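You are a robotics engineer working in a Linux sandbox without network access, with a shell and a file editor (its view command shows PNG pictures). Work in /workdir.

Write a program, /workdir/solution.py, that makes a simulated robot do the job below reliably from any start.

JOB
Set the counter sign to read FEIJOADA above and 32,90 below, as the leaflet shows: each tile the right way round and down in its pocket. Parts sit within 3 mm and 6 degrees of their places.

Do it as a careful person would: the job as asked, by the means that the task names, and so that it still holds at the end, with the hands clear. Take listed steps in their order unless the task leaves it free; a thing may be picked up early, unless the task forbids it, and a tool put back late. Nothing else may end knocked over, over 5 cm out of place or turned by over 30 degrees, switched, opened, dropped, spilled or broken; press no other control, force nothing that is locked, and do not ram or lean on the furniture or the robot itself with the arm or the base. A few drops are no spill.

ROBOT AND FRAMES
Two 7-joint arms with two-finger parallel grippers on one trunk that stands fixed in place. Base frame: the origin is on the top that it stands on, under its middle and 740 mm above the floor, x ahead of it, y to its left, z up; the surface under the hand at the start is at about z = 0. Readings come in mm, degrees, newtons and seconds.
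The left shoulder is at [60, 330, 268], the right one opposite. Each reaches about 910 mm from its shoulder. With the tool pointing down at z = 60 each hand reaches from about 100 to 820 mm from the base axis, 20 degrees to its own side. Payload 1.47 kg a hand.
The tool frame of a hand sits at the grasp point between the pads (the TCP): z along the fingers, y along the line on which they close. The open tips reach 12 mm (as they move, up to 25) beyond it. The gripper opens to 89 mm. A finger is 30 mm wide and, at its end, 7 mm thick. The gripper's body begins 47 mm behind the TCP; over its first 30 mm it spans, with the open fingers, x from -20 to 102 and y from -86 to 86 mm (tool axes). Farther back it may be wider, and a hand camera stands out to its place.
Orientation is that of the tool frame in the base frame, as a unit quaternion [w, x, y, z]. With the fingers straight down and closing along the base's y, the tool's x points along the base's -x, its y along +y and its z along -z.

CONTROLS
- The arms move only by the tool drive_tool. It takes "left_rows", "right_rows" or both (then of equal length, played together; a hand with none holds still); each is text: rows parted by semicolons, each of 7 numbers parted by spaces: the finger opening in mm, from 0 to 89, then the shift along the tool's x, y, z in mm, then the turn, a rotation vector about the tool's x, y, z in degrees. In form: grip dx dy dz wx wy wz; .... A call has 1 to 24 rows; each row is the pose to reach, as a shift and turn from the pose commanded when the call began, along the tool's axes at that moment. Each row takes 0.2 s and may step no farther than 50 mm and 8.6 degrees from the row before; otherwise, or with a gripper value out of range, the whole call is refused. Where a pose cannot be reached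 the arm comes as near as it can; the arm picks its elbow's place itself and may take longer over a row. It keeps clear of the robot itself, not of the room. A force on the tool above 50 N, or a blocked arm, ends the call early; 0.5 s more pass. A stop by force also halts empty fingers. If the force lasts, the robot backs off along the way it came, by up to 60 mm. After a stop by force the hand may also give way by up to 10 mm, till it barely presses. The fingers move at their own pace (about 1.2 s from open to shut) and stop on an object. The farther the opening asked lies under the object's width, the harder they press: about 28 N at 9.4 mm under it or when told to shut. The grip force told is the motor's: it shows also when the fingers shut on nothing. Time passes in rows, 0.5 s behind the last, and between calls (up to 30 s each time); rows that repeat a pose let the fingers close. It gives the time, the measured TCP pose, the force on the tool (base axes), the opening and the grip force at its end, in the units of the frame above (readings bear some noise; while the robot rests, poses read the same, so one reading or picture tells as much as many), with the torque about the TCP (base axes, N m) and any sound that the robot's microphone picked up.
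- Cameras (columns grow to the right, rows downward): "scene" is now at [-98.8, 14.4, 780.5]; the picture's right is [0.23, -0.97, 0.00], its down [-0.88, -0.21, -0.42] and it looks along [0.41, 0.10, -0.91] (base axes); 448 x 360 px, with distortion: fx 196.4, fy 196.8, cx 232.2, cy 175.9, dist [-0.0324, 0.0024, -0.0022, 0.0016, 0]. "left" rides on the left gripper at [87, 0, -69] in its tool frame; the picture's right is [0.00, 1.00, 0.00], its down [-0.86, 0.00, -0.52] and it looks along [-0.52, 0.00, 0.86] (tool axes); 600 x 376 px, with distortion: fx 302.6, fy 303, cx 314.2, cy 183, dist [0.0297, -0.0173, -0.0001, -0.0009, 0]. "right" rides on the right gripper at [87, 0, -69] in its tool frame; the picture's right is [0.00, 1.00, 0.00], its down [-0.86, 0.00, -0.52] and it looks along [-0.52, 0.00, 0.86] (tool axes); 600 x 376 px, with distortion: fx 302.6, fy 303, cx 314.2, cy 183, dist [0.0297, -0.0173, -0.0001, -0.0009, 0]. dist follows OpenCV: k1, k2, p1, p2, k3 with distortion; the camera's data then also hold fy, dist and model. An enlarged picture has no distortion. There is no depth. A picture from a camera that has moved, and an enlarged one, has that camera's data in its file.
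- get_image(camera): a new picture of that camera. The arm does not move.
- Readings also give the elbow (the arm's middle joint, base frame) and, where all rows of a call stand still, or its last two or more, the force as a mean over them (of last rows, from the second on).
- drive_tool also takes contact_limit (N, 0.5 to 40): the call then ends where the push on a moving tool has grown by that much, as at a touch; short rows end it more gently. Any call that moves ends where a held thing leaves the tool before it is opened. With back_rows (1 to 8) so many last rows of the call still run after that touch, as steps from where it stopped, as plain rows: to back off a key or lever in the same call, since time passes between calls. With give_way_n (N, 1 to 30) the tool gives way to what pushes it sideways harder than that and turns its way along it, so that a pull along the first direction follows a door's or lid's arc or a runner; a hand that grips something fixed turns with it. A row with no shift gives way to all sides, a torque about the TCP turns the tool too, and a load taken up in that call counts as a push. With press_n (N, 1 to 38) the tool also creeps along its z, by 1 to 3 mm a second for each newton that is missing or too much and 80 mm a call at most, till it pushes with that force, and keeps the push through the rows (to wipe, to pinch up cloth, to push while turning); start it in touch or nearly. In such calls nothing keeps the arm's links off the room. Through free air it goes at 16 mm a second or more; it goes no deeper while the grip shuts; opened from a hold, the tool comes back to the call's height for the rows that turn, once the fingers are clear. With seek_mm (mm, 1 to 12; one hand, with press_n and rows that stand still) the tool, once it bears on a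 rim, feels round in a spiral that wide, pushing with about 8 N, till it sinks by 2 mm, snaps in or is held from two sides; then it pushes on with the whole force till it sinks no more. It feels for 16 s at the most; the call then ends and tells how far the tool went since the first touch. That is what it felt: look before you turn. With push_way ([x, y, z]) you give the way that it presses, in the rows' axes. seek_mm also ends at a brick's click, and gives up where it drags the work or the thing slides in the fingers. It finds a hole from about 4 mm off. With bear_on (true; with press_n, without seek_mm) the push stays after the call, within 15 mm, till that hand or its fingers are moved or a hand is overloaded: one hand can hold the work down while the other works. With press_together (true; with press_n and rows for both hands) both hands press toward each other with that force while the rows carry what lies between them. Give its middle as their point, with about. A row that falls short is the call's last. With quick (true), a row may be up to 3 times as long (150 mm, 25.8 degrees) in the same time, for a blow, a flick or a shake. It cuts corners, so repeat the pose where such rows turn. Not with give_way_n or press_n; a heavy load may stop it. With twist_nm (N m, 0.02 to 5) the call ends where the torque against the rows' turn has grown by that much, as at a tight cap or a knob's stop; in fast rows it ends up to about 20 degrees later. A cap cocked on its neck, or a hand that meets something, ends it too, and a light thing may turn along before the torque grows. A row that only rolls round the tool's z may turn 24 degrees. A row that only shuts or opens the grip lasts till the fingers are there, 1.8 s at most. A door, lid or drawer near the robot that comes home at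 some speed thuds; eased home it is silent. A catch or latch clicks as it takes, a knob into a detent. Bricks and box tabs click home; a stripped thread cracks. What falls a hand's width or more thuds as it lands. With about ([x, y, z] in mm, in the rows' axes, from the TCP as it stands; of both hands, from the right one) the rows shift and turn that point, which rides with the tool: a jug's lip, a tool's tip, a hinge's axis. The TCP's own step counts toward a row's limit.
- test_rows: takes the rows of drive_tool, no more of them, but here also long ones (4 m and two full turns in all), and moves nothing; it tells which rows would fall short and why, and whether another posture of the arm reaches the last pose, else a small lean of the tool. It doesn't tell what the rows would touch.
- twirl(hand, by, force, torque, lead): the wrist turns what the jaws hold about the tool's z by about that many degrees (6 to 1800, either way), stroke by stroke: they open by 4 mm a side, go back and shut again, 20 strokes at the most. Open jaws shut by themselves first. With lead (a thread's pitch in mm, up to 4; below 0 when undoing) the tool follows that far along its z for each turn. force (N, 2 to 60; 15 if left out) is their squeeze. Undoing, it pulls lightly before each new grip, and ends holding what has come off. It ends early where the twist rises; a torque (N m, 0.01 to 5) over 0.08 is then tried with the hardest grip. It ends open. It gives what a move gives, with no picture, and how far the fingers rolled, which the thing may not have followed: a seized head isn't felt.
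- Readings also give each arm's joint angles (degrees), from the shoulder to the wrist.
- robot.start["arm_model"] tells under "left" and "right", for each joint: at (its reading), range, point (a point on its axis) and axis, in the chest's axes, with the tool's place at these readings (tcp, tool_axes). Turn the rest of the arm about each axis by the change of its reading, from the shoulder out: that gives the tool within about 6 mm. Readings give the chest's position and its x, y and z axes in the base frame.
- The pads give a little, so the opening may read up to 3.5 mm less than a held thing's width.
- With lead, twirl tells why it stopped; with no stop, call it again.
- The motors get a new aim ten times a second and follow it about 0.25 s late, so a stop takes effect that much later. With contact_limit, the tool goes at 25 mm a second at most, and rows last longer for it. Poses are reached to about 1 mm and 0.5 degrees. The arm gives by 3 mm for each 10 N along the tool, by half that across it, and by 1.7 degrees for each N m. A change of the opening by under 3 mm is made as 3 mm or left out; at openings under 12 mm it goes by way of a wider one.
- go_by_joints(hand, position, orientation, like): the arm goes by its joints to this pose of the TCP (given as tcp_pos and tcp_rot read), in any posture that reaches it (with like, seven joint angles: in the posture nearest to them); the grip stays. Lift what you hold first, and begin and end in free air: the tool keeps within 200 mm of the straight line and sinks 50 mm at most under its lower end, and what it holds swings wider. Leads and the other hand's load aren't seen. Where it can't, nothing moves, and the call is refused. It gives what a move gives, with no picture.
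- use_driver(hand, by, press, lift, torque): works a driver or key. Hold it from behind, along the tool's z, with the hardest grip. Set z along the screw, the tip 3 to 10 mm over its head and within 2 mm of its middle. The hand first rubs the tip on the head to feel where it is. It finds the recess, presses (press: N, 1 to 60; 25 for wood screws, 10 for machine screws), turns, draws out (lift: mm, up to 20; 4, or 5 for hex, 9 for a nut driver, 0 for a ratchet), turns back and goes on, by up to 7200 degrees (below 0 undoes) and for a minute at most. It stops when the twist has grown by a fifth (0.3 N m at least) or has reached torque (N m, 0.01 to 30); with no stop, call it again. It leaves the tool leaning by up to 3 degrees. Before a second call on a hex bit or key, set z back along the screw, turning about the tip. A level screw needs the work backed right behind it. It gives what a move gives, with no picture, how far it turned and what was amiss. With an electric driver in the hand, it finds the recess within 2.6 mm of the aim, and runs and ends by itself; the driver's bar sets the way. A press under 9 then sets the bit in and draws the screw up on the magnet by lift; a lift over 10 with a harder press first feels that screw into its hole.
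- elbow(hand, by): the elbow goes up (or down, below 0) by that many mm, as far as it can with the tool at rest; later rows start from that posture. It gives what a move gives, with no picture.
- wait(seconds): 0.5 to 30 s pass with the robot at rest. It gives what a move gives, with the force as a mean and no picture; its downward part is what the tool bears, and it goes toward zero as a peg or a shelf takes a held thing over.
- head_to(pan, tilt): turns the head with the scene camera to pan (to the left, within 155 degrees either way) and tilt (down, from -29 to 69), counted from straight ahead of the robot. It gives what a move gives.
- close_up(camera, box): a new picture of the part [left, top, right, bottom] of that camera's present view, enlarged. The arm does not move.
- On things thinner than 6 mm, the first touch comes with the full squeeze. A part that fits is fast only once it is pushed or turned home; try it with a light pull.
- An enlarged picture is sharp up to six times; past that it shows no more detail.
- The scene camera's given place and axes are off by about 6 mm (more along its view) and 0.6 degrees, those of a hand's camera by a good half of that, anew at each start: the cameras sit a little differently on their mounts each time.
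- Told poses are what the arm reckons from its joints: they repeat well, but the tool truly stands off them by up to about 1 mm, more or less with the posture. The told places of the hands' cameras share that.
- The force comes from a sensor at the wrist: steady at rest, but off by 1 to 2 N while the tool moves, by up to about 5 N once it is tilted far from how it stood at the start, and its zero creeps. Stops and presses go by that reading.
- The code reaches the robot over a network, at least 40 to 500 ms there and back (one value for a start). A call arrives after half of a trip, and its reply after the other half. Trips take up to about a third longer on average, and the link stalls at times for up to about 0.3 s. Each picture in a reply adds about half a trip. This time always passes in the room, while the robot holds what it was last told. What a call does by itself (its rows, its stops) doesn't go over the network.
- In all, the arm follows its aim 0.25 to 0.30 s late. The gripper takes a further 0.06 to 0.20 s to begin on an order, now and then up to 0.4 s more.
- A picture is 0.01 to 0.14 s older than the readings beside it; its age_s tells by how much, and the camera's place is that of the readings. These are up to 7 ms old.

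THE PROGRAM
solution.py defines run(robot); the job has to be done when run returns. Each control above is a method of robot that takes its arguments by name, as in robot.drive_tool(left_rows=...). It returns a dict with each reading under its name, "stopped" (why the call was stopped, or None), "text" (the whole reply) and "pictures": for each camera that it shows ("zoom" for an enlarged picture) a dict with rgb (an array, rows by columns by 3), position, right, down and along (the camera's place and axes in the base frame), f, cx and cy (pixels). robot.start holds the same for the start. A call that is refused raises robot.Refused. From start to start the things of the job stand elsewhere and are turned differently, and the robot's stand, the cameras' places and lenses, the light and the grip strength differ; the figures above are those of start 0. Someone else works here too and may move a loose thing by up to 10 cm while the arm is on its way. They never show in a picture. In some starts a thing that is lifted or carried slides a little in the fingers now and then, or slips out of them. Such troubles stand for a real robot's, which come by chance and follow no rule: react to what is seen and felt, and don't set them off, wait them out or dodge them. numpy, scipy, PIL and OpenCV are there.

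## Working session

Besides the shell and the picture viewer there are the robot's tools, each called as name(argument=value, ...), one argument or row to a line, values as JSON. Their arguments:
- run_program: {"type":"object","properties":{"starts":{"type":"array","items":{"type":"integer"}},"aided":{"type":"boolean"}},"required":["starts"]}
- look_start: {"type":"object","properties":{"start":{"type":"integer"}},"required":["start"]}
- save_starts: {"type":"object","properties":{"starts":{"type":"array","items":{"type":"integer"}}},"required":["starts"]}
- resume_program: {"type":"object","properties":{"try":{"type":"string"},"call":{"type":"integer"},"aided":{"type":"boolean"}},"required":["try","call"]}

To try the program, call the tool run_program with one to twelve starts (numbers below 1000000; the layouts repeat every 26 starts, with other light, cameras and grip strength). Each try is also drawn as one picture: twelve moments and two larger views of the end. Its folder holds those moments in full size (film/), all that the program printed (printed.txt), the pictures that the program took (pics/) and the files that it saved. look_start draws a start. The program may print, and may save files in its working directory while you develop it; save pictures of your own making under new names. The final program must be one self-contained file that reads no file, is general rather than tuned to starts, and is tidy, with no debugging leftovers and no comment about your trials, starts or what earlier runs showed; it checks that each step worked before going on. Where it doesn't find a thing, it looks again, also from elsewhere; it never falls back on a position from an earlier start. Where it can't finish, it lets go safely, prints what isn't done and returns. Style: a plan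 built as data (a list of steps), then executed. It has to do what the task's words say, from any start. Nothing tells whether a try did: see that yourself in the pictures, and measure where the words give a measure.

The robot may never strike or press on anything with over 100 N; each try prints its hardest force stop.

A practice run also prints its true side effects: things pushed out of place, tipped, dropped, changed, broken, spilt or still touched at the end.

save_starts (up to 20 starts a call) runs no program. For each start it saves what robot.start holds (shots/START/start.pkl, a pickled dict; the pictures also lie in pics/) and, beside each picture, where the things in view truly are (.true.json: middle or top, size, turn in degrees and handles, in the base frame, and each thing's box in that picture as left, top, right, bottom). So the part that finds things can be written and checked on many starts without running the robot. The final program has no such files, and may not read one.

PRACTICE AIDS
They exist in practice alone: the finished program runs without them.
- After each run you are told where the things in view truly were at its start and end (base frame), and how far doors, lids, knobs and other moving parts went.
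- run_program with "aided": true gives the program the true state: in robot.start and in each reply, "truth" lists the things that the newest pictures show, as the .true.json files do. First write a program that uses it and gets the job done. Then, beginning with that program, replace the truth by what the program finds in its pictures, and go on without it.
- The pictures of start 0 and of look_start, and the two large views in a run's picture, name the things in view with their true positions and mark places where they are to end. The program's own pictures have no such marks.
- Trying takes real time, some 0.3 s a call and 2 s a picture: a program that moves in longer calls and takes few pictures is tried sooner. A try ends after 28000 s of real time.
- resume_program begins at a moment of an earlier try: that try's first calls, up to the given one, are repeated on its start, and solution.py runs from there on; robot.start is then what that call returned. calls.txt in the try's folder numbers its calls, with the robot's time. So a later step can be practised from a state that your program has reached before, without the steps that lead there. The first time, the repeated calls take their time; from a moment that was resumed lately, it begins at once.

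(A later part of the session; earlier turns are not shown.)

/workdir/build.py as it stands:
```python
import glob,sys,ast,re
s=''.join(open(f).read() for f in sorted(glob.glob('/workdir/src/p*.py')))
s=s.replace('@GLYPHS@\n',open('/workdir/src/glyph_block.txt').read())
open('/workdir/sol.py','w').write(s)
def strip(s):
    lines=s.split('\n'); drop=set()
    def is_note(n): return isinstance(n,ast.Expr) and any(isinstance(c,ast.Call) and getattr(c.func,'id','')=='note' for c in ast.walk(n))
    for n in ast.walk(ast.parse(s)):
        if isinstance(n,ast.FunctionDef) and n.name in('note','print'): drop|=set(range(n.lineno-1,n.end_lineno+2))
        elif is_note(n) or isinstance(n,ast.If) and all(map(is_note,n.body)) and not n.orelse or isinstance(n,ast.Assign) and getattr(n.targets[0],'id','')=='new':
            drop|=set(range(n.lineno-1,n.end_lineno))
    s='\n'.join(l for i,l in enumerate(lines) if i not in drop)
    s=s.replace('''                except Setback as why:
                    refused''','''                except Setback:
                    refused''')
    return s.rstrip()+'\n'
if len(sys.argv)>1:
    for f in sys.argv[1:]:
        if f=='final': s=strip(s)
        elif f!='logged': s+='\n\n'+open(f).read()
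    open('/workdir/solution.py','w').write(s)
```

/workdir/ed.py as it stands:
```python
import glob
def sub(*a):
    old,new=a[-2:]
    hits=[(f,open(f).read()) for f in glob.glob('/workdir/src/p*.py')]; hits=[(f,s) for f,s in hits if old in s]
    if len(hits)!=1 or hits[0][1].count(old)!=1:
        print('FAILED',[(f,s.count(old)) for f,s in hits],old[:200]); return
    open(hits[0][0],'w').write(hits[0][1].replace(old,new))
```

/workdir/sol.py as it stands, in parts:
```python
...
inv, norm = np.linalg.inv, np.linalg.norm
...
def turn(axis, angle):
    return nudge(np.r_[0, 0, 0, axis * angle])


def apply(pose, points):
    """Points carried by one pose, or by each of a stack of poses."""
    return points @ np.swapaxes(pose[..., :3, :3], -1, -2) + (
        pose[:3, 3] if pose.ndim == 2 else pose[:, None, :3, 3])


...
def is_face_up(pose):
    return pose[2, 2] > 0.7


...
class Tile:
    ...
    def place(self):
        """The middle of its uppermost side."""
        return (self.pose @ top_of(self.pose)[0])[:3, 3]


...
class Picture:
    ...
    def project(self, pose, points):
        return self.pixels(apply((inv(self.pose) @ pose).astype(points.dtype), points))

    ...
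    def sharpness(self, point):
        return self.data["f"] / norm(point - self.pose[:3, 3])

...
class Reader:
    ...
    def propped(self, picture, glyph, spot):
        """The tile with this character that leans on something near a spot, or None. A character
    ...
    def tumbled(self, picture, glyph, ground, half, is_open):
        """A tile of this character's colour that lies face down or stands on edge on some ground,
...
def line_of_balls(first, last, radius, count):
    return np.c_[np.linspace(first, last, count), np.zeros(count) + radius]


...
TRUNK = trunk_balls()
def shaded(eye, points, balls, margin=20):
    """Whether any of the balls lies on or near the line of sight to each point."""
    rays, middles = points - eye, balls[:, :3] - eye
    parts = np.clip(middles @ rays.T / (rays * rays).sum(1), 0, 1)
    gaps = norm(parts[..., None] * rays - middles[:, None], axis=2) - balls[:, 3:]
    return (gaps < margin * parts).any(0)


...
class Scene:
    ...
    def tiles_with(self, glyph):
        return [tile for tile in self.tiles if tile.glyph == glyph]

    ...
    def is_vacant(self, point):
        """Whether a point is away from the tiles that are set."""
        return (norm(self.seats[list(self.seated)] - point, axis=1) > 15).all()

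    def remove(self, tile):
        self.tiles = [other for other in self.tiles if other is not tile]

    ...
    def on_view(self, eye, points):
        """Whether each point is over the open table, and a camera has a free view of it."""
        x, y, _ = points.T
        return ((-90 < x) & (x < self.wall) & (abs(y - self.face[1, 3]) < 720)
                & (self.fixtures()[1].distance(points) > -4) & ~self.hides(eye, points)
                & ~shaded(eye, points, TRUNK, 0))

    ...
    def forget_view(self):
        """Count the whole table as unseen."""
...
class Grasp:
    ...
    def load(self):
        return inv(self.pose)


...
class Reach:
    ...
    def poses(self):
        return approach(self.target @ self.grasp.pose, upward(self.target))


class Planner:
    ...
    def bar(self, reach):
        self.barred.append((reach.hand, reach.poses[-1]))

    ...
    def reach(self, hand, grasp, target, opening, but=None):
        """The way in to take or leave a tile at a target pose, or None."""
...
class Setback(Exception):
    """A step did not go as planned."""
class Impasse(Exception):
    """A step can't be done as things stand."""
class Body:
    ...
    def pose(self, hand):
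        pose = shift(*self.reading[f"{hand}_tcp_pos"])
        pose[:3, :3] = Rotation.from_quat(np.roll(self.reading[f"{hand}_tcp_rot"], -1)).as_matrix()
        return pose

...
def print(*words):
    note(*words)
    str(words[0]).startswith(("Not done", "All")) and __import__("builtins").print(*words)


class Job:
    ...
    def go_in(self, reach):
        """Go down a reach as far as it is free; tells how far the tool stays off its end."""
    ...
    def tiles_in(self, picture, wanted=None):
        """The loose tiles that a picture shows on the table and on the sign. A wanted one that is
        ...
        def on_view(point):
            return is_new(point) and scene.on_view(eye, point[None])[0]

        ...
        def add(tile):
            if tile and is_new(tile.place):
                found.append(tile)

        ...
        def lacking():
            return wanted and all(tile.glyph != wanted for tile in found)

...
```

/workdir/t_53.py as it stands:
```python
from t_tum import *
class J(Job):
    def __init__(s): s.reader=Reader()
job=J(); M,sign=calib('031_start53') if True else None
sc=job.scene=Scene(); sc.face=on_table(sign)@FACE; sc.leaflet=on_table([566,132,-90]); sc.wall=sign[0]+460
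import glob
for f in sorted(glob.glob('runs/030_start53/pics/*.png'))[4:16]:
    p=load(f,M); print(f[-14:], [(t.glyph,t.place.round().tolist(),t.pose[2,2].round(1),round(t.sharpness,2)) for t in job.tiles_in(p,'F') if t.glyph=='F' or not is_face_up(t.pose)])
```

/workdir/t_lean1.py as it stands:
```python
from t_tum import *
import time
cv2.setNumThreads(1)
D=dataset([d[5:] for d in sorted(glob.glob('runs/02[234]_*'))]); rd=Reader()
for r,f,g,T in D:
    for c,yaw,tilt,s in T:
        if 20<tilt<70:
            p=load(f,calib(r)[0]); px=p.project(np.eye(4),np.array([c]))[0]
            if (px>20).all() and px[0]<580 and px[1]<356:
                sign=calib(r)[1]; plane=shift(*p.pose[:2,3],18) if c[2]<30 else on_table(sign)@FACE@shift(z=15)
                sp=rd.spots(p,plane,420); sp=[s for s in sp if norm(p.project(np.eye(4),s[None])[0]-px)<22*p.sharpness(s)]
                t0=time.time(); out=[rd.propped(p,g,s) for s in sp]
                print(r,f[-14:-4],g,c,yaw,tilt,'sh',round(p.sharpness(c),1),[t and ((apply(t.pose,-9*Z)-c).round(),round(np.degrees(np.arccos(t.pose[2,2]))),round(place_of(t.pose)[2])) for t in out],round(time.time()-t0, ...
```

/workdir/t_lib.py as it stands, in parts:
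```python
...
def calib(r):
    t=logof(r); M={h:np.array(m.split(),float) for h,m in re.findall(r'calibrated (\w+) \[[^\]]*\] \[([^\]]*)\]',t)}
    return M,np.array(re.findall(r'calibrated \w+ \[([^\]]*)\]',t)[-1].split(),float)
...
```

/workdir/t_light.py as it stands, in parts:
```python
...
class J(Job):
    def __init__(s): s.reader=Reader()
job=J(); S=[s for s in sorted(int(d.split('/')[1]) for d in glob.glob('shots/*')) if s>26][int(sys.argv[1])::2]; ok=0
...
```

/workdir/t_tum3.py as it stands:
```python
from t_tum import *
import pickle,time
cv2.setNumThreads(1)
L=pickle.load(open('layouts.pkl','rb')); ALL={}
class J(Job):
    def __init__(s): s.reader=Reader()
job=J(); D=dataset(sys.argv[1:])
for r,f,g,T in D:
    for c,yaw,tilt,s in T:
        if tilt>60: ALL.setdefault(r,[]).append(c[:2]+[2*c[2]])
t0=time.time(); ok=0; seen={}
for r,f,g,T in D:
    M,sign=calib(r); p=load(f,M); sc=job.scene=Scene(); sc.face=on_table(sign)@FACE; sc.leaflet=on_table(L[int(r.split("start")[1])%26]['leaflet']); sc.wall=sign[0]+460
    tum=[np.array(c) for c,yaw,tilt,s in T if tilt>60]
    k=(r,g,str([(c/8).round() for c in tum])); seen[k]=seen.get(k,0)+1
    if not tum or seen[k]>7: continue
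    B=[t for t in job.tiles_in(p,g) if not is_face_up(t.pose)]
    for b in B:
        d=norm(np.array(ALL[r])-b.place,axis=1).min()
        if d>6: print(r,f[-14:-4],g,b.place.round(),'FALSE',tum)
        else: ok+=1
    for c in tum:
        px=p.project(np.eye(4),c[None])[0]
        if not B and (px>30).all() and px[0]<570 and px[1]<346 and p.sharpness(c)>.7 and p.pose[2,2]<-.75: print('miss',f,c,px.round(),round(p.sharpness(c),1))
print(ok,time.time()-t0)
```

```bash
cd /workdir && export OMP_NUM_THREADS=1 OPENBLAS_NUM_THREADS=1 && cat >> t_53.py <<'E'
rng=np.random.default_rng(0)
for k in range(14):
    M2={h:m+rng.normal(size=6)*[.4,.4,.4,.05,.05,.05] for h,m in M.items()}
    p=load('runs/030_start53/pics/076_left.png',M2); print([(t.glyph,t.place.round().tolist(),t.pose[2,2].round(1),round(t.sharpness,2),p.project(np.eye(4),t.place[None]).round().tolist()) for t in job.tiles_in(p,'F') if t.glyph=='F' or not is_face_up(t.pose)])
E
sed -i 's/\[4:16\]/[14:15]/' t_53.py; python3 t_53.py
```

```text
s/076_left.png []
[('F', [-62.0, -16.0, 32.0], np.float64(0.0), np.float64(0.64), [[332.0, 272.0]])]
[]
[('F', [-62.0, -14.0, 32.0], np.float64(0.0), np.float64(0.64), [[332.0, 272.0]])]
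[('F', [-61.0, -16.0, 32.0], np.float64(0.0), np.float64(0.64), [[332.0, 272.0]])]
[]
[('F', [-62.0, -17.0, 32.0], np.float64(0.0), np.float64(0.64), [[332.0, 272.0]])]
[('F', [-62.0, -16.0, 32.0], np.float64(0.0), np.float64(0.64), [[332.0, 272.0]])]
[('F', [-62.0, -16.0, 32.0], np.float64(0.0), np.float64(0.64), [[332.0, 272.0]])]
[('F', [-62.0, -14.0, 32.0], np.float64(0.0), np.float64(0.64), [[332.0, 272.0]])]
[('F', [-61.0, -14.0, 32.0], np.float64(0.0), np.float64(0.64), [[332.0, 272.0]])]
[('F', [-63.0, -15.0, 32.0], np.float64(0.0), np.float64(0.64), [[332.0, 272.0]])]
[('F', [-63.0, -15.0, 32.0], np.float64(0.0), np.float64(0.64), [[332.0, 272.0]])]
[]
[('F', [-62.0, -14.0, 32.0], np.float64(0.0), np.float64(0.64), [[332.0, 272.0]])]
```

```bash
cd /workdir && rm -rf src_v6 && cp -r src src_v6 && cat > e12.py <<'E'
from ed import sub
sub('''        self.cramped = set()        # the pockets whose tiles had no easy grasp
''','''        self.cramped = set()        # the pockets whose tiles had no easy grasp
        self.upset = set()          # the characters whose tiles may no longer lie flat
        self.passed = []            # places to pass over while another tile is searched for
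''')
sub('''        not among them is looked for more closely, then as a leaning and as a tumbled one."""''',
    '''        not among them is looked for more closely and, if it may have been upset, as a leaning
        and as a tumbled one."""''')
sub('''            return scene.is_vacant(point) and all(norm(point - tile.place) > 22 for tile in found)

''','''            taken = self.passed + [tile.place for tile in found]
            return scene.is_vacant(point) and all(norm(point - place) > 22 for place in taken)

''')
sub('''        def on_sign(point):
''','''        def in_the_open(point):
            return on_view(point) and not shaded(eye, point[None], TRUNK)[0]

        def on_sign(point):
''')
sub('''            if lacking():
                add(reader.propped(picture, wanted, spot))
        if lacking():
            add(reader.tumbled(picture, wanted, grounds[0], 420, on_view)''','''            if lacking() and wanted in self.upset:
                add(reader.propped(picture, wanted, spot))
        if lacking() and wanted in self.upset:
            add(reader.tumbled(picture, wanted, grounds[0], 420, in_the_open)''')
sub('''                self.hint = None
                return scene.tiles_with(glyph)[0]
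            scene.forget_view()
        raise Impasse(f"no tile {glyph} is to be seen")''','''                self.hint = None
                return scene.tiles_with(glyph)[0]
            scene.forget_view()
            self.upset.add(glyph)
        self.hint, self.passed = None, []
        raise Impasse(f"no tile {glyph} is to be seen within reach")''')
sub('''        scene.remove(tile)
        self.hint = None
        raise Impasse(f"the {tile.glyph} is out of reach")''','''        self.passed.append(tile.place)
        scene.remove(tile)
        raise Setback("what was taken for the tile is out of reach")''')
sub('''        off = self.go_in(reach)
        if off < 3:
''','''        self.upset.add(tile.glyph)
        off = self.go_in(reach)
        if off < 3:
''')
sub('''        self.planner.bar(reach)
        touch = reach.poses[-1]
''','''        self.planner.bar(reach)
        self.upset.add(tile.glyph)
        touch = reach.poses[-1]
''')
sub("(pocket,), tries=20)","(pocket,), tries=40)")
E
PYTHONPATH=. python3 e12.py && python3 build.py logged && export OMP_NUM_THREADS=1 OPENBLAS_NUM_THREADS=1 && sed -i "s/s.reader=Reader()/s.reader=Reader(); s.upset=set(TEXT); s.passed=[]/" t_53.py t_tum3.py t_light.py t_lean1.py && python3 t_53.py | sort | uniq -c; grep -n "def dataset" -A22 t_tum.py; ls runs | tr '\n' ' ' | cut -c1-2000
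```

```text
      1 [('F', [-62.0, -14.0, 32.0], np.float64(0.0), np.float64(0.64), [[332.0, 272.0]])]
      1 [('F', [-62.0, -16.0, 32.0], np.float64(0.0), np.float64(0.64), [[332.0, 272.0]])]
      1 [('F', [-63.0, -15.0, 32.0], np.float64(0.0), np.float64(0.64), [[332.0, 272.0]])]
     11 []
      1 s/076_left.png []
4:def dataset(runs=('022_start11','022_start13','022_start16','022_start22')):
5-    out=[]
6-    for r in runs:
7-        F=sorted(glob.glob(f'runs/{r}/pics/*.png'),key=lambda f:int(f.split('/')[-1].split('_')[0]))[3:]; n=-1
8-        for l in open(f'runs/{r}/log.txt'):
9-            if l.startswith('   pic'): n+=1
10-            m=re.match(r'   TRUE (\w) (.*)',l)
11-            if m: out.append((r,F[n],m[1],ast.literal_eval(m[2])))
12-    return out
13-if __name__=='__main__':
14-    crops=[]; seen={}
15-    for r,f,g,T in dataset():
16-        p=load(f,calib(r)[0])
17-        for c,yaw,tilt,size in T:
18-            if tilt>=25:
19-                px=p.project(np.eye(4),np.array([c]))[0]
20-                if (px>20).all() and px[0]<580 and px[1]<356:
21-                    k=(r,tuple(c)); seen[k]=seen.get(k,0)+1
22-                    if seen[k]<=3:
23-                        im=cv2.getRectSubPix(p.rgb.astype(np.uint8),(100,100),tuple(map(float,px))); im=cv2.resize(im,(200,200),interpolation=cv2.INTER_CUBIC)[...,::-1].copy()
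24-                        cv2.putText(im,f"{r[-2:]} {f.split('/')[-1][:-4]} {g} {tilt}",(2,12),0,.42,(0,255,0),1); crops.append(im)
25-    while len(crops)%7: crops.append(crops[0]*0)
26-    cv2.imwrite('view/tum.png',np.vstack([np.hstack(crops[i:i+7]) for i in range(0,len(crops),7)])); print(len(crops))
002_start1 004_start0 005_start0 006_start0 007_start0 008_start1 008_start5 009_start0 009_start10 009_start11 009_start12 009_start13 009_start2 009_start3 009_start4 009_start6 009_start7 009_start8 009_start9 010_start14 010_start15 010_start16 010_start17 010_start18 010_start19 010_start20 010_start21 010_start22 010_start23 010_start24 010_start25 011_start16 013_start16 014_start16 015_start0 015_start1 015_start2 015_start5 016_start16 017_start0 017_start12 018_start16 019_start20 019_start24 019_start26 019_start28 019_start6 019_start8 020_start10 020_start11 020_start13 020_start27 020_start3 020_start31 020_start38 020_start4 020_start7 020_start9 021_start14 021_start15 021_start17 021_start18 021_start19 021_start21 021_start22 021_start23 021_start25 021_start27 021_start38 021_start42 022_start11 022_start13 022_start16 022_start22 023_start11 023_start13 023_start16 023_start22 024_start11 024_start13 024_start16 024_start22 025_start11 025_start19 025_start22 025_start24 025_start3 025_start7 026_start52 026_start53 026_start54 026_start55 026_start56 026_start57 026_start58 026_start59 026_start60 026_start61 026_start62 026_start63 030_start53 031_start53 032_start53 
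```

```bash
cd /workdir && export OMP_NUM_THREADS=1 OPENBLAS_NUM_THREADS=1 && cat > e13.py <<'E'
from ed import sub
sub("line_of_balls((0, 0, 100), (58, 0, 100), 20, 4),","line_of_balls((-58, 0, 100), (58, 0, 100), 20, 7),")
E
PYTHONPATH=. python3 e13.py && python3 build.py logged && python3 t_53.py | sort | uniq -c; cat > t_x.py <<'E'
from t_tum import *
M,sign=calib('031_start53'); p=load('runs/030_start53/pics/076_left.png',M)
im=cv2.resize(p.rgb.astype(np.uint8)[...,::-1],None,fx=2,fy=2)
for b in TRUNK[:22]:
    if b[2]<250:
        px=p.project(np.eye(4),b[None,:3])[0]*2; cv2.circle(im,tuple(int(v) for v in px),int(b[3]*p.sharpness(b[:3])*2),(0,255,0),1)
cv2.imwrite('view/m.png',im[350:,450:1000])
E
python3 t_x.py
```

```text
      1 [('F', [-62.0, -14.0, 32.0], np.float64(0.0), np.float64(0.64), [[332.0, 272.0]])]
      1 [('F', [-62.0, -16.0, 32.0], np.float64(0.0), np.float64(0.64), [[332.0, 272.0]])]
      1 [('F', [-63.0, -15.0, 32.0], np.float64(0.0), np.float64(0.64), [[332.0, 272.0]])]
     11 []
      1 s/076_left.png []
```

View /workdir/view/m.png

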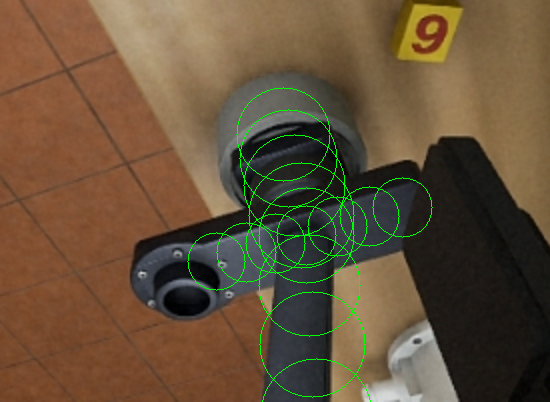

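```bash
cd /workdir && export OMP_NUM_THREADS=1 OPENBLAS_NUM_THREADS=1 && cat > e13.py <<'E'
from ed import sub
sub("line_of_balls((-58, 0, 100), (58, 0, 100), 20, 7),","line_of_balls((-96, 0, 100), (58, 0, 100), 20, 9),")
sub('''             line_of_balls((0, 0, 100), (-100, 0, 780), 32, 22)]
''','''             line_of_balls((0, 0, 100), (-100, 0, 780), 32, 22)]
    parts += [np.r_[apply(turn(Z, angle), 34 * X + 18 * Z), 20] for angle in range(0, 360, 36)]
''')
E
PYTHONPATH=. python3 e13.py && python3 build.py logged && python3 t_53.py | sort | uniq -c; sed -i 's/TRUNK\[:22\]/TRUNK[:45]/' t_x.py; python3 t_x.py; cat t_sim.py | head -60; python3 - <<'E'
import pickle,numpy as np
L=pickle.load(open('/workdir/layouts.pkl','rb')); print(type(L), L[0].keys() if isinstance(L[0],dict) else L[0]); print(str(L[0])[:400])
E
```

```text
     14 []
      1 s/076_left.png []
import numpy as np,cv2
from sol import grid,span
offsets=grid(span(4.5,.25),span(4.5,.25)); n=int(len(offsets)**.5)
def trial(rng,mode,true,bias):
    lifts=span(2,.25)[:,None] if mode['b'] else np.zeros((1,1))
    odds=np.exp(-(lifts/max(mode['b'],1e-3))**2)/(1+(offsets**2).sum(1))**mode['p']
    for k in range(25):
        o=odds.sum(0)
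        if mode['blur']: o=cv2.GaussianBlur(o.reshape(n,n),(0,0),mode['blur']).ravel()
        aim=offsets[o.argmax()]; place=aim+rng.normal(0,.39,2); off=abs(place-true).max()
        if off<rng.uniform(.3,.75): return k+1
        h=min(3.35+.85*off,5.6)+bias+rng.normal(0,.33)
        off=abs(offsets-place).max(1)
        odds=odds*(np.exp(-((np.minimum(mode['h']+.85*off,5.6)+lifts-h)/mode['s'])**2)+.03)
        odds*=np.clip((np.minimum(off,abs(offsets-aim).max(1)) if mode['a'] else off)/.8,mode['c'],1)
    return 26
for name,mode in dict(old=dict(b=0,p=1,blur=0,h=3.6,s=.65,a=1,c=.3),b=dict(b=1,p=1,blur=0,h=3.4,s=.6,a=1,c=.3),b2=dict(b=1,p=1.5,blur=0,h=3.4,s=.6,a=0,c=.2),bl=dict(b=1,p=1.5,blur=1.5,h=3.4,s=.6,a=0,c=.2),b3=dict(b=1,p=1.5,blur=0,h=3.4,s=.6,a=1,c=.4)).items():
    out=[]
    for so,sb in ((.6,.3),(.8,1.0),(2.2,.3)):
        rng=np.random.default_rng(1); r=np.array([trial(rng,mode,np.clip(rng.normal(0,so,2),-4,4),rng.normal(0,sb)) for _ in range(400)])
        out.append(f'{r.mean():.1f} >9:{(r>9).mean():.2f} >14:{(r>14).mean():.2f}')
    print(name,' | '.join(out))
<class 'dict'> dict_keys(['dir', 'tiles', 'sign', 'leaflet'])
{'dir': 'runs/009_start0', 'tiles': [('F', 427.0, -250.0, 137.0), ('E', 144.0, -142.0, 133.0), ('I', 406.0, 511.0, -89.0), ('J', 268.0, 357.0, -74.0), ('O', 204.0, -203.0, -5.0), ('D', 384.0, -382.0, -142.0), ('A', 168.0, -317.0, -77.0), ('3', 189.0, 331.0, 149.0), ('2', 316.0, -125.0, -145.0), ('9', 101.0, -251.0, -82.0), ('0', 285.0, 633.0, 93.0), ('R', 370.0, 350.0, -93.0), ('5', 285.0, 430.0, 
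```

View /workdir/view/m.png

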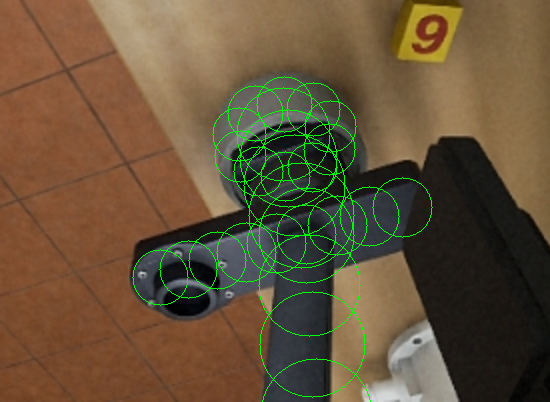

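```bash
cd /workdir && export OMP_NUM_THREADS=1 OPENBLAS_NUM_THREADS=1 && cat t_plan.py; python3 - <<'E'
import pickle,numpy as np
L=pickle.load(open('/workdir/layouts.pkl','rb'))
print(sorted((round(np.hypot(t[1],t[2])),k,t[0]) for k,l in L.items() for t in l['tiles'])[:12])
E
(timeout 550 python3 t_tum3.py 024_start11 024_start13 024_start16 024_start22 | cut -c1-160 | tail -15)
```

```text
from sol import *
import pickle,time,sys
L=pickle.load(open('layouts.pkl','rb')); st=pickle.load(open('shots/0/start.pkl','rb'))
arms={h:Arm(st,h) for h in SIDES}
LIM=330
def scene_of(s):
    l=L[s]; sc=Scene(); sc.face=on_table(l['sign'])@FACE; sc.leaflet=on_table(l['leaflet'])
    sc.tiles=[Tile(g,shift(z=18)@on_table([x,y,w])) for g,x,y,w in l['tiles']]
    sc.unseen=np.zeros((0,3)); sc.wall=l['sign'][0]+460
    return sc
def desc(g):
    lean=np.degrees(np.arcsin(g.pose[2,0])); return f'l{lean:.0f}c{g.cost:.0f}'.replace('l-0','l0').replace('l0c0','')+('s' if g.width<40 else '')
if __name__=='__main__':
  for s in map(int,sys.argv[1:]):
    sc=scene_of(s); P=Planner(arms,sc); out=[]; busy='left'; t0=time.time(); q={h:PARKED for h in SIDES}; legs=[]
    def go(h,post,balls):
        for o in SIDES:
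            if o!=h and q[o] is not PARKED:
                w=P.way(o,q[o],PARKED,hand_balls(56),q[h]); q[o]=PARKED
                if w is None: out.append('NOPARK')
        w=P.way(h,q[h],post,balls,PARKED); q[h]=post
        if w is None: out.append('NOWAY')
        else: legs.append(len(w))
    for h in SIDES:
        for hd in (90,180,270):
            v=P.view(h,sc.face[:3,3],hd,(290,380))
            if v is None: out.append('NOVIEW')
            else: go(h,v,hand_balls(89))
    for k,g in enumerate(TEXT):
        t=[t for t in sc.tiles if t.glyph==g][0]; txt=g+':'
        for it in range(4):
            r=P.to_tile(t,k,busy,LIM)
            if not r:
                d=P.to_drag(t); r=P.to_tile(t,k,busy)
                if d:
                    txt+=f'DRAG({t.place[0]:.0f},{t.place[1]:.0f};{"none" if not r else desc(r.grasp)+"!%.0f"%r.strain}){d[0].hand[0].upper()}{desc(d[0].grasp)}!{d[0].strain:.0f}{d[1][:2].round()}'; busy=d[0].hand; go(busy,d[0].posture,hand_balls(0)); t.pose=shift(*d[1])@t.pose; continue
            if not r: txt+=f'NONE({t.place[0]:.0f},{t.place[1]:.0f})'; break
            busy=r.hand; txt+=r.hand[0].upper()+desc(r.grasp)+(f'!{r.strain:.0f}' if r.strain>120 else ''); go(busy,r.posture,hand_balls(r.grasp.opening)); sc.tiles.remove(t)
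            p=P.to_pocket(busy,r.grasp,k)
            if p: txt+=(f'/!{p.strain:.0f}' if p.strain>120 else ''); go(busy,p.posture,hand_balls(r.grasp.width,r.grasp.load)); sc.seated.add(k); break
            p=P.to_stop(busy,r.grasp,t.place,k); go(busy,p.posture,hand_balls(r.grasp.width,r.grasp.load))
            t=Tile(g,p.target); sc.tiles.append(t); txt+=f'>({t.place[0]:.0f},{t.place[1]:.0f})'
        out.append(txt)
    print(s,' '.join(out),f'{time.time()-t0:.1f}s legs {np.mean(legs):.1f} {max(legs)}',flush=True)
[(93, 20, '9'), (99, 14, 'E'), (104, 5, 'E'), (109, 9, '3'), (117, 23, 'E'), (123, 1, '9'), (130, 21, '9'), (134, 5, '9'), (135, 9, 'A'), (145, 10, 'E'), (148, 19, 'E'), (166, 4, 'E')]
024_start16 s/322_left I [319. 107.  82.] FALSE [array([324., 106.,  63.])]
024_start16 s/325_left I [318. 107.  82.] FALSE [array([324., 106.,  63.])]
024_start16 s/329_left I [319. 105.  82.] FALSE [array([324., 106.,  63.])]
024_start16 s/332_left I [318. 107.  82.] FALSE [array([324., 106.,  63.])]
024_start16 s/335_left I [318. 110.  82.] FALSE [array([324., 106.,  63.])]
024_start16 s/338_left I [318. 107.  82.] FALSE [array([324., 106.,  63.])]
024_start16 /507_right O [319. 105.  82.] FALSE [array([109., -22.,   9.])]
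024_start16 /511_right O [319. 105.  82.] FALSE [array([109., -22.,   9.])]
miss runs/024_start16/pics/521_right.png [109. -22.   9.] [348. 274.] 0.9
miss runs/024_start16/pics/823_left.png [ 237. -108.   39.] [257. 227.] 0.9
miss runs/024_start16/pics/827_left.png [ 237. -108.   39.] [285. 153.] 0.9
miss runs/024_start16/pics/832_left.png [ 237. -108.   39.] [318. 175.] 1.5
024_start16 /1101_left 9 [ 59. -38.  42.] FALSE [array([ 57., -35.,  16.])]
miss runs/024_start16/pics/1106_left.png [ 57. -35.  16.] [318. 181.] 1.5
46 321.51237964630127
```

```bash
cd /workdir && export OMP_NUM_THREADS=1 OPENBLAS_NUM_THREADS=1 && (timeout 560 python3 t_plan.py $(seq 0 2 25) > /tmp/pa.txt & timeout 560 python3 t_plan.py $(seq 1 2 25) > /tmp/pb.txt; wait); cat /tmp/pa.txt /tmp/pb.txt | sort -n | sed -E 's/ [A-Z0-9]:[LR]s?( |$)/ /g; s/ [A-Z0-9]:[LR]s?( |$)/ /g; s/ [A-Z0-9]:[LR]s?( |$)/ /g' | cut -c1-260
```

```text
Traceback (most recent call last):
  File "/workdir/t_plan.py", line 44, in <module>
    print(s,' '.join(out),f'{time.time()-t0:.1f}s legs {np.mean(legs):.1f} {max(legs)}',flush=True)
    ~~~~~^^^^^^^^^^^^^^^^^^^^^^^^^^^^^^^^^^^^^^^^^^^^^^^^^^^^^^^^^^^^^^^^^^^^^^^^^^^^^^^^^^^^^^^^^^
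TypeError: print() got an unexpected keyword argument 'flush'
Traceback (most recent call last):
  File "/workdir/t_plan.py", line 44, in <module>
    print(s,' '.join(out),f'{time.time()-t0:.1f}s legs {np.mean(legs):.1f} {max(legs)}',flush=True)
    ~~~~~^^^^^^^^^^^^^^^^^^^^^^^^^^^^^^^^^^^^^^^^^^^^^^^^^^^^^^^^^^^^^^^^^^^^^^^^^^^^^^^^^^^^^^^^^^
TypeError: print() got an unexpected keyword argument 'flush'
```

```bash
cd /workdir && export OMP_NUM_THREADS=1 OPENBLAS_NUM_THREADS=1 && sed -i 's/^import pickle,time,sys/import pickle,time,sys\nfrom builtins import print/' t_plan.py && (timeout 560 python3 t_plan.py $(seq 0 2 25) > /tmp/pa.txt & timeout 560 python3 t_plan.py $(seq 1 2 25) > /tmp/pb.txt; wait); cat /tmp/pa.txt /tmp/pb.txt | sort -n | sed -E 's/ [A-Z0-9]:[LR]s?( |$)/ /g; s/ [A-Z0-9]:[LR]s?( |$)/ /g; s/ [A-Z0-9]:[LR]s?( |$)/ /g' | cut -c1-260
```

```text
0 E:Rl15c19 A:DRAG(168,-317;none)Ll40c0s!29[110.   0.]L A:DRAG(68,422;none)Ll40c0s!57[ 19. 108.]Ll15c19 3:Ll30c75s 2:Rl15c47 9:DRAG(101,-251;none)Ll58c0s!28[84. 71.]L 29.8s legs 1.8 3
1 A:L 3:DRAG(52,441;l-28c127s!14)Ll40c0s!40[-19. 108.]Ll-28c97 2:Rl15c19 9:Rl-15c79s 16.0s legs 1.5 3
2 A:DRAG(105,-244;none)Ll58c0s!28[ 19. 108.]L A:Ll-15c77 3:Ll30c103s 12.5s legs 1.6 3
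3 E:Rl15c19 J:Ll30c45 A:Ll15c19 3:Ll15c19 4.9s legs 1.7 3
4 F:Rl-15c49 A:Rl-15c49 3:R!156 4.3s legs 1.6 3
5 F:Ll15c19 E:Ll15c49s>(130,20)Rl30c73 I:Ll30c45 J:Ll30c45 O:Rl15c19 A:Ll15c19 A:Rl15c19 3:Ll-28c127s 2:Ll45c79 9:Rl30c45 0:Ll15c19 25.6s legs 2.0 5
6 F:Rl0c30s E:Ll15c47 J:Rl15c19 A:Rl-15c77!408 D:Rl15c19 A:DRAG(131,-411;l-28c127s!64)Rl40c0s!39[ 84. -71.]R 3:Rl30c45 9:Ll15c19 15.0s legs 2.1 3
7 A:L 3:Ll-28c97 2:Ll30c45 8.2s legs 1.7 3
8 J:Ll0c30s>(450,360)L A:Ll30c97 A:DRAG(77,-243;none)Ll58c0s!44[ 19. 108.]L 16.7s legs 1.8 4
9 E:DRAG(176,-332;l-28c127s!13)Rl40c0s!56[ -19. -108.]Rl30c45 A:Rl60c120/!121 3:Rl30c103s 9:Rl45c137s 26.4s legs 1.9 4
10 E:Rl30c45!144 O:Ll15c19 3:Ll30c75s 9:Ll15c19 5.8s legs 1.6 3
11 E:Rl-15c49 A:Ll-15c49 A:Ll-28c97 3:Rl15c49s 7.0s legs 1.7 3
12 A:Rl30c45 3:DRAG(62,245;none)Rl58c0s!45[  19. -108.]R 12.9s legs 1.8 3
13 A:Rl-15c49 9:Ll-15c101 6.8s legs 1.7 3
14 E:Ll45c131 3:Ll30c75s 2:Rl15c19 9.1s legs 1.7 3
15 A:Rl15c19 A:DRAG(144,390;none)Ll40c0s!55[-19. 108.]Ll15c19 2:Rl0c30s>(370,-230)R 9:DRAG(130,-257;none)Ll40c0s!22[103.  38.]L 30.3s legs 1.8 3
16 O:Ll15c19 9:Ll15c19 4.2s legs 1.7 4
17 A:Ll-15c49 3:Ll30c75s 5.3s legs 1.6 3
18 F:Rl15c19 E:Ll15c19 A:Ll15c49!500 A:Ll-15c77 3:Ll30c75s 9:Ll-15c79s 13.7s legs 1.8 4
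19 E:Rl30c45 A:Ll-15c49 A:Ll15c19 3:Ll30c103s 5.8s legs 1.7 3
20 F:Ll-15c79s>(450,-20)Ll15c19 E:DRAG(11,233;l-15c79s!189)Rl58c0s!49[ 84. -71.]Rl30c73 I:Ll30c45 J:Ll45c79 O:Rl15c19 A:Ll15c19 3:Ll45c191s!318 2:Ll45c79 9:DRAG(31,88;none)Rl40c0s!19[103. -38.]Rl30c45 0:Ll15c19 44.4s legs 1.7 3
21 E:Rl15c19 A:Ll15c19 3:Ll15c77s 2:Rl15c19 9:Rl15c47 8.5s legs 1.6 2
22 A:Ll15c19 3:Ll30c75s 2:Rl15c19 5.6s legs 1.5 2
23 E:Ll-15c49 I:Ll-15c49 A:Ll15c19 A:DRAG(161,-351;none)Ll58c0s!65[103. -38.]R 3:DRAG(167,305;none)Rl40c0s!43[55. 95.]Ll15c49s 22.3s legs 1.7 3
24 A:Ll15c47 A:Ll-15c107s>(130,-60)L 3:DRAG(159,335;none)Ll40c0s!108[103.  38.]L 17.1s legs 1.6 3
25 F:Rl15c47 E:Rl15c19 I:Ll15c19 J:Ll0c30s>(410,600)Ll15c19 3:Ll15c19>(330,640)Ll30c45 23.3s legs 1.9 4
```

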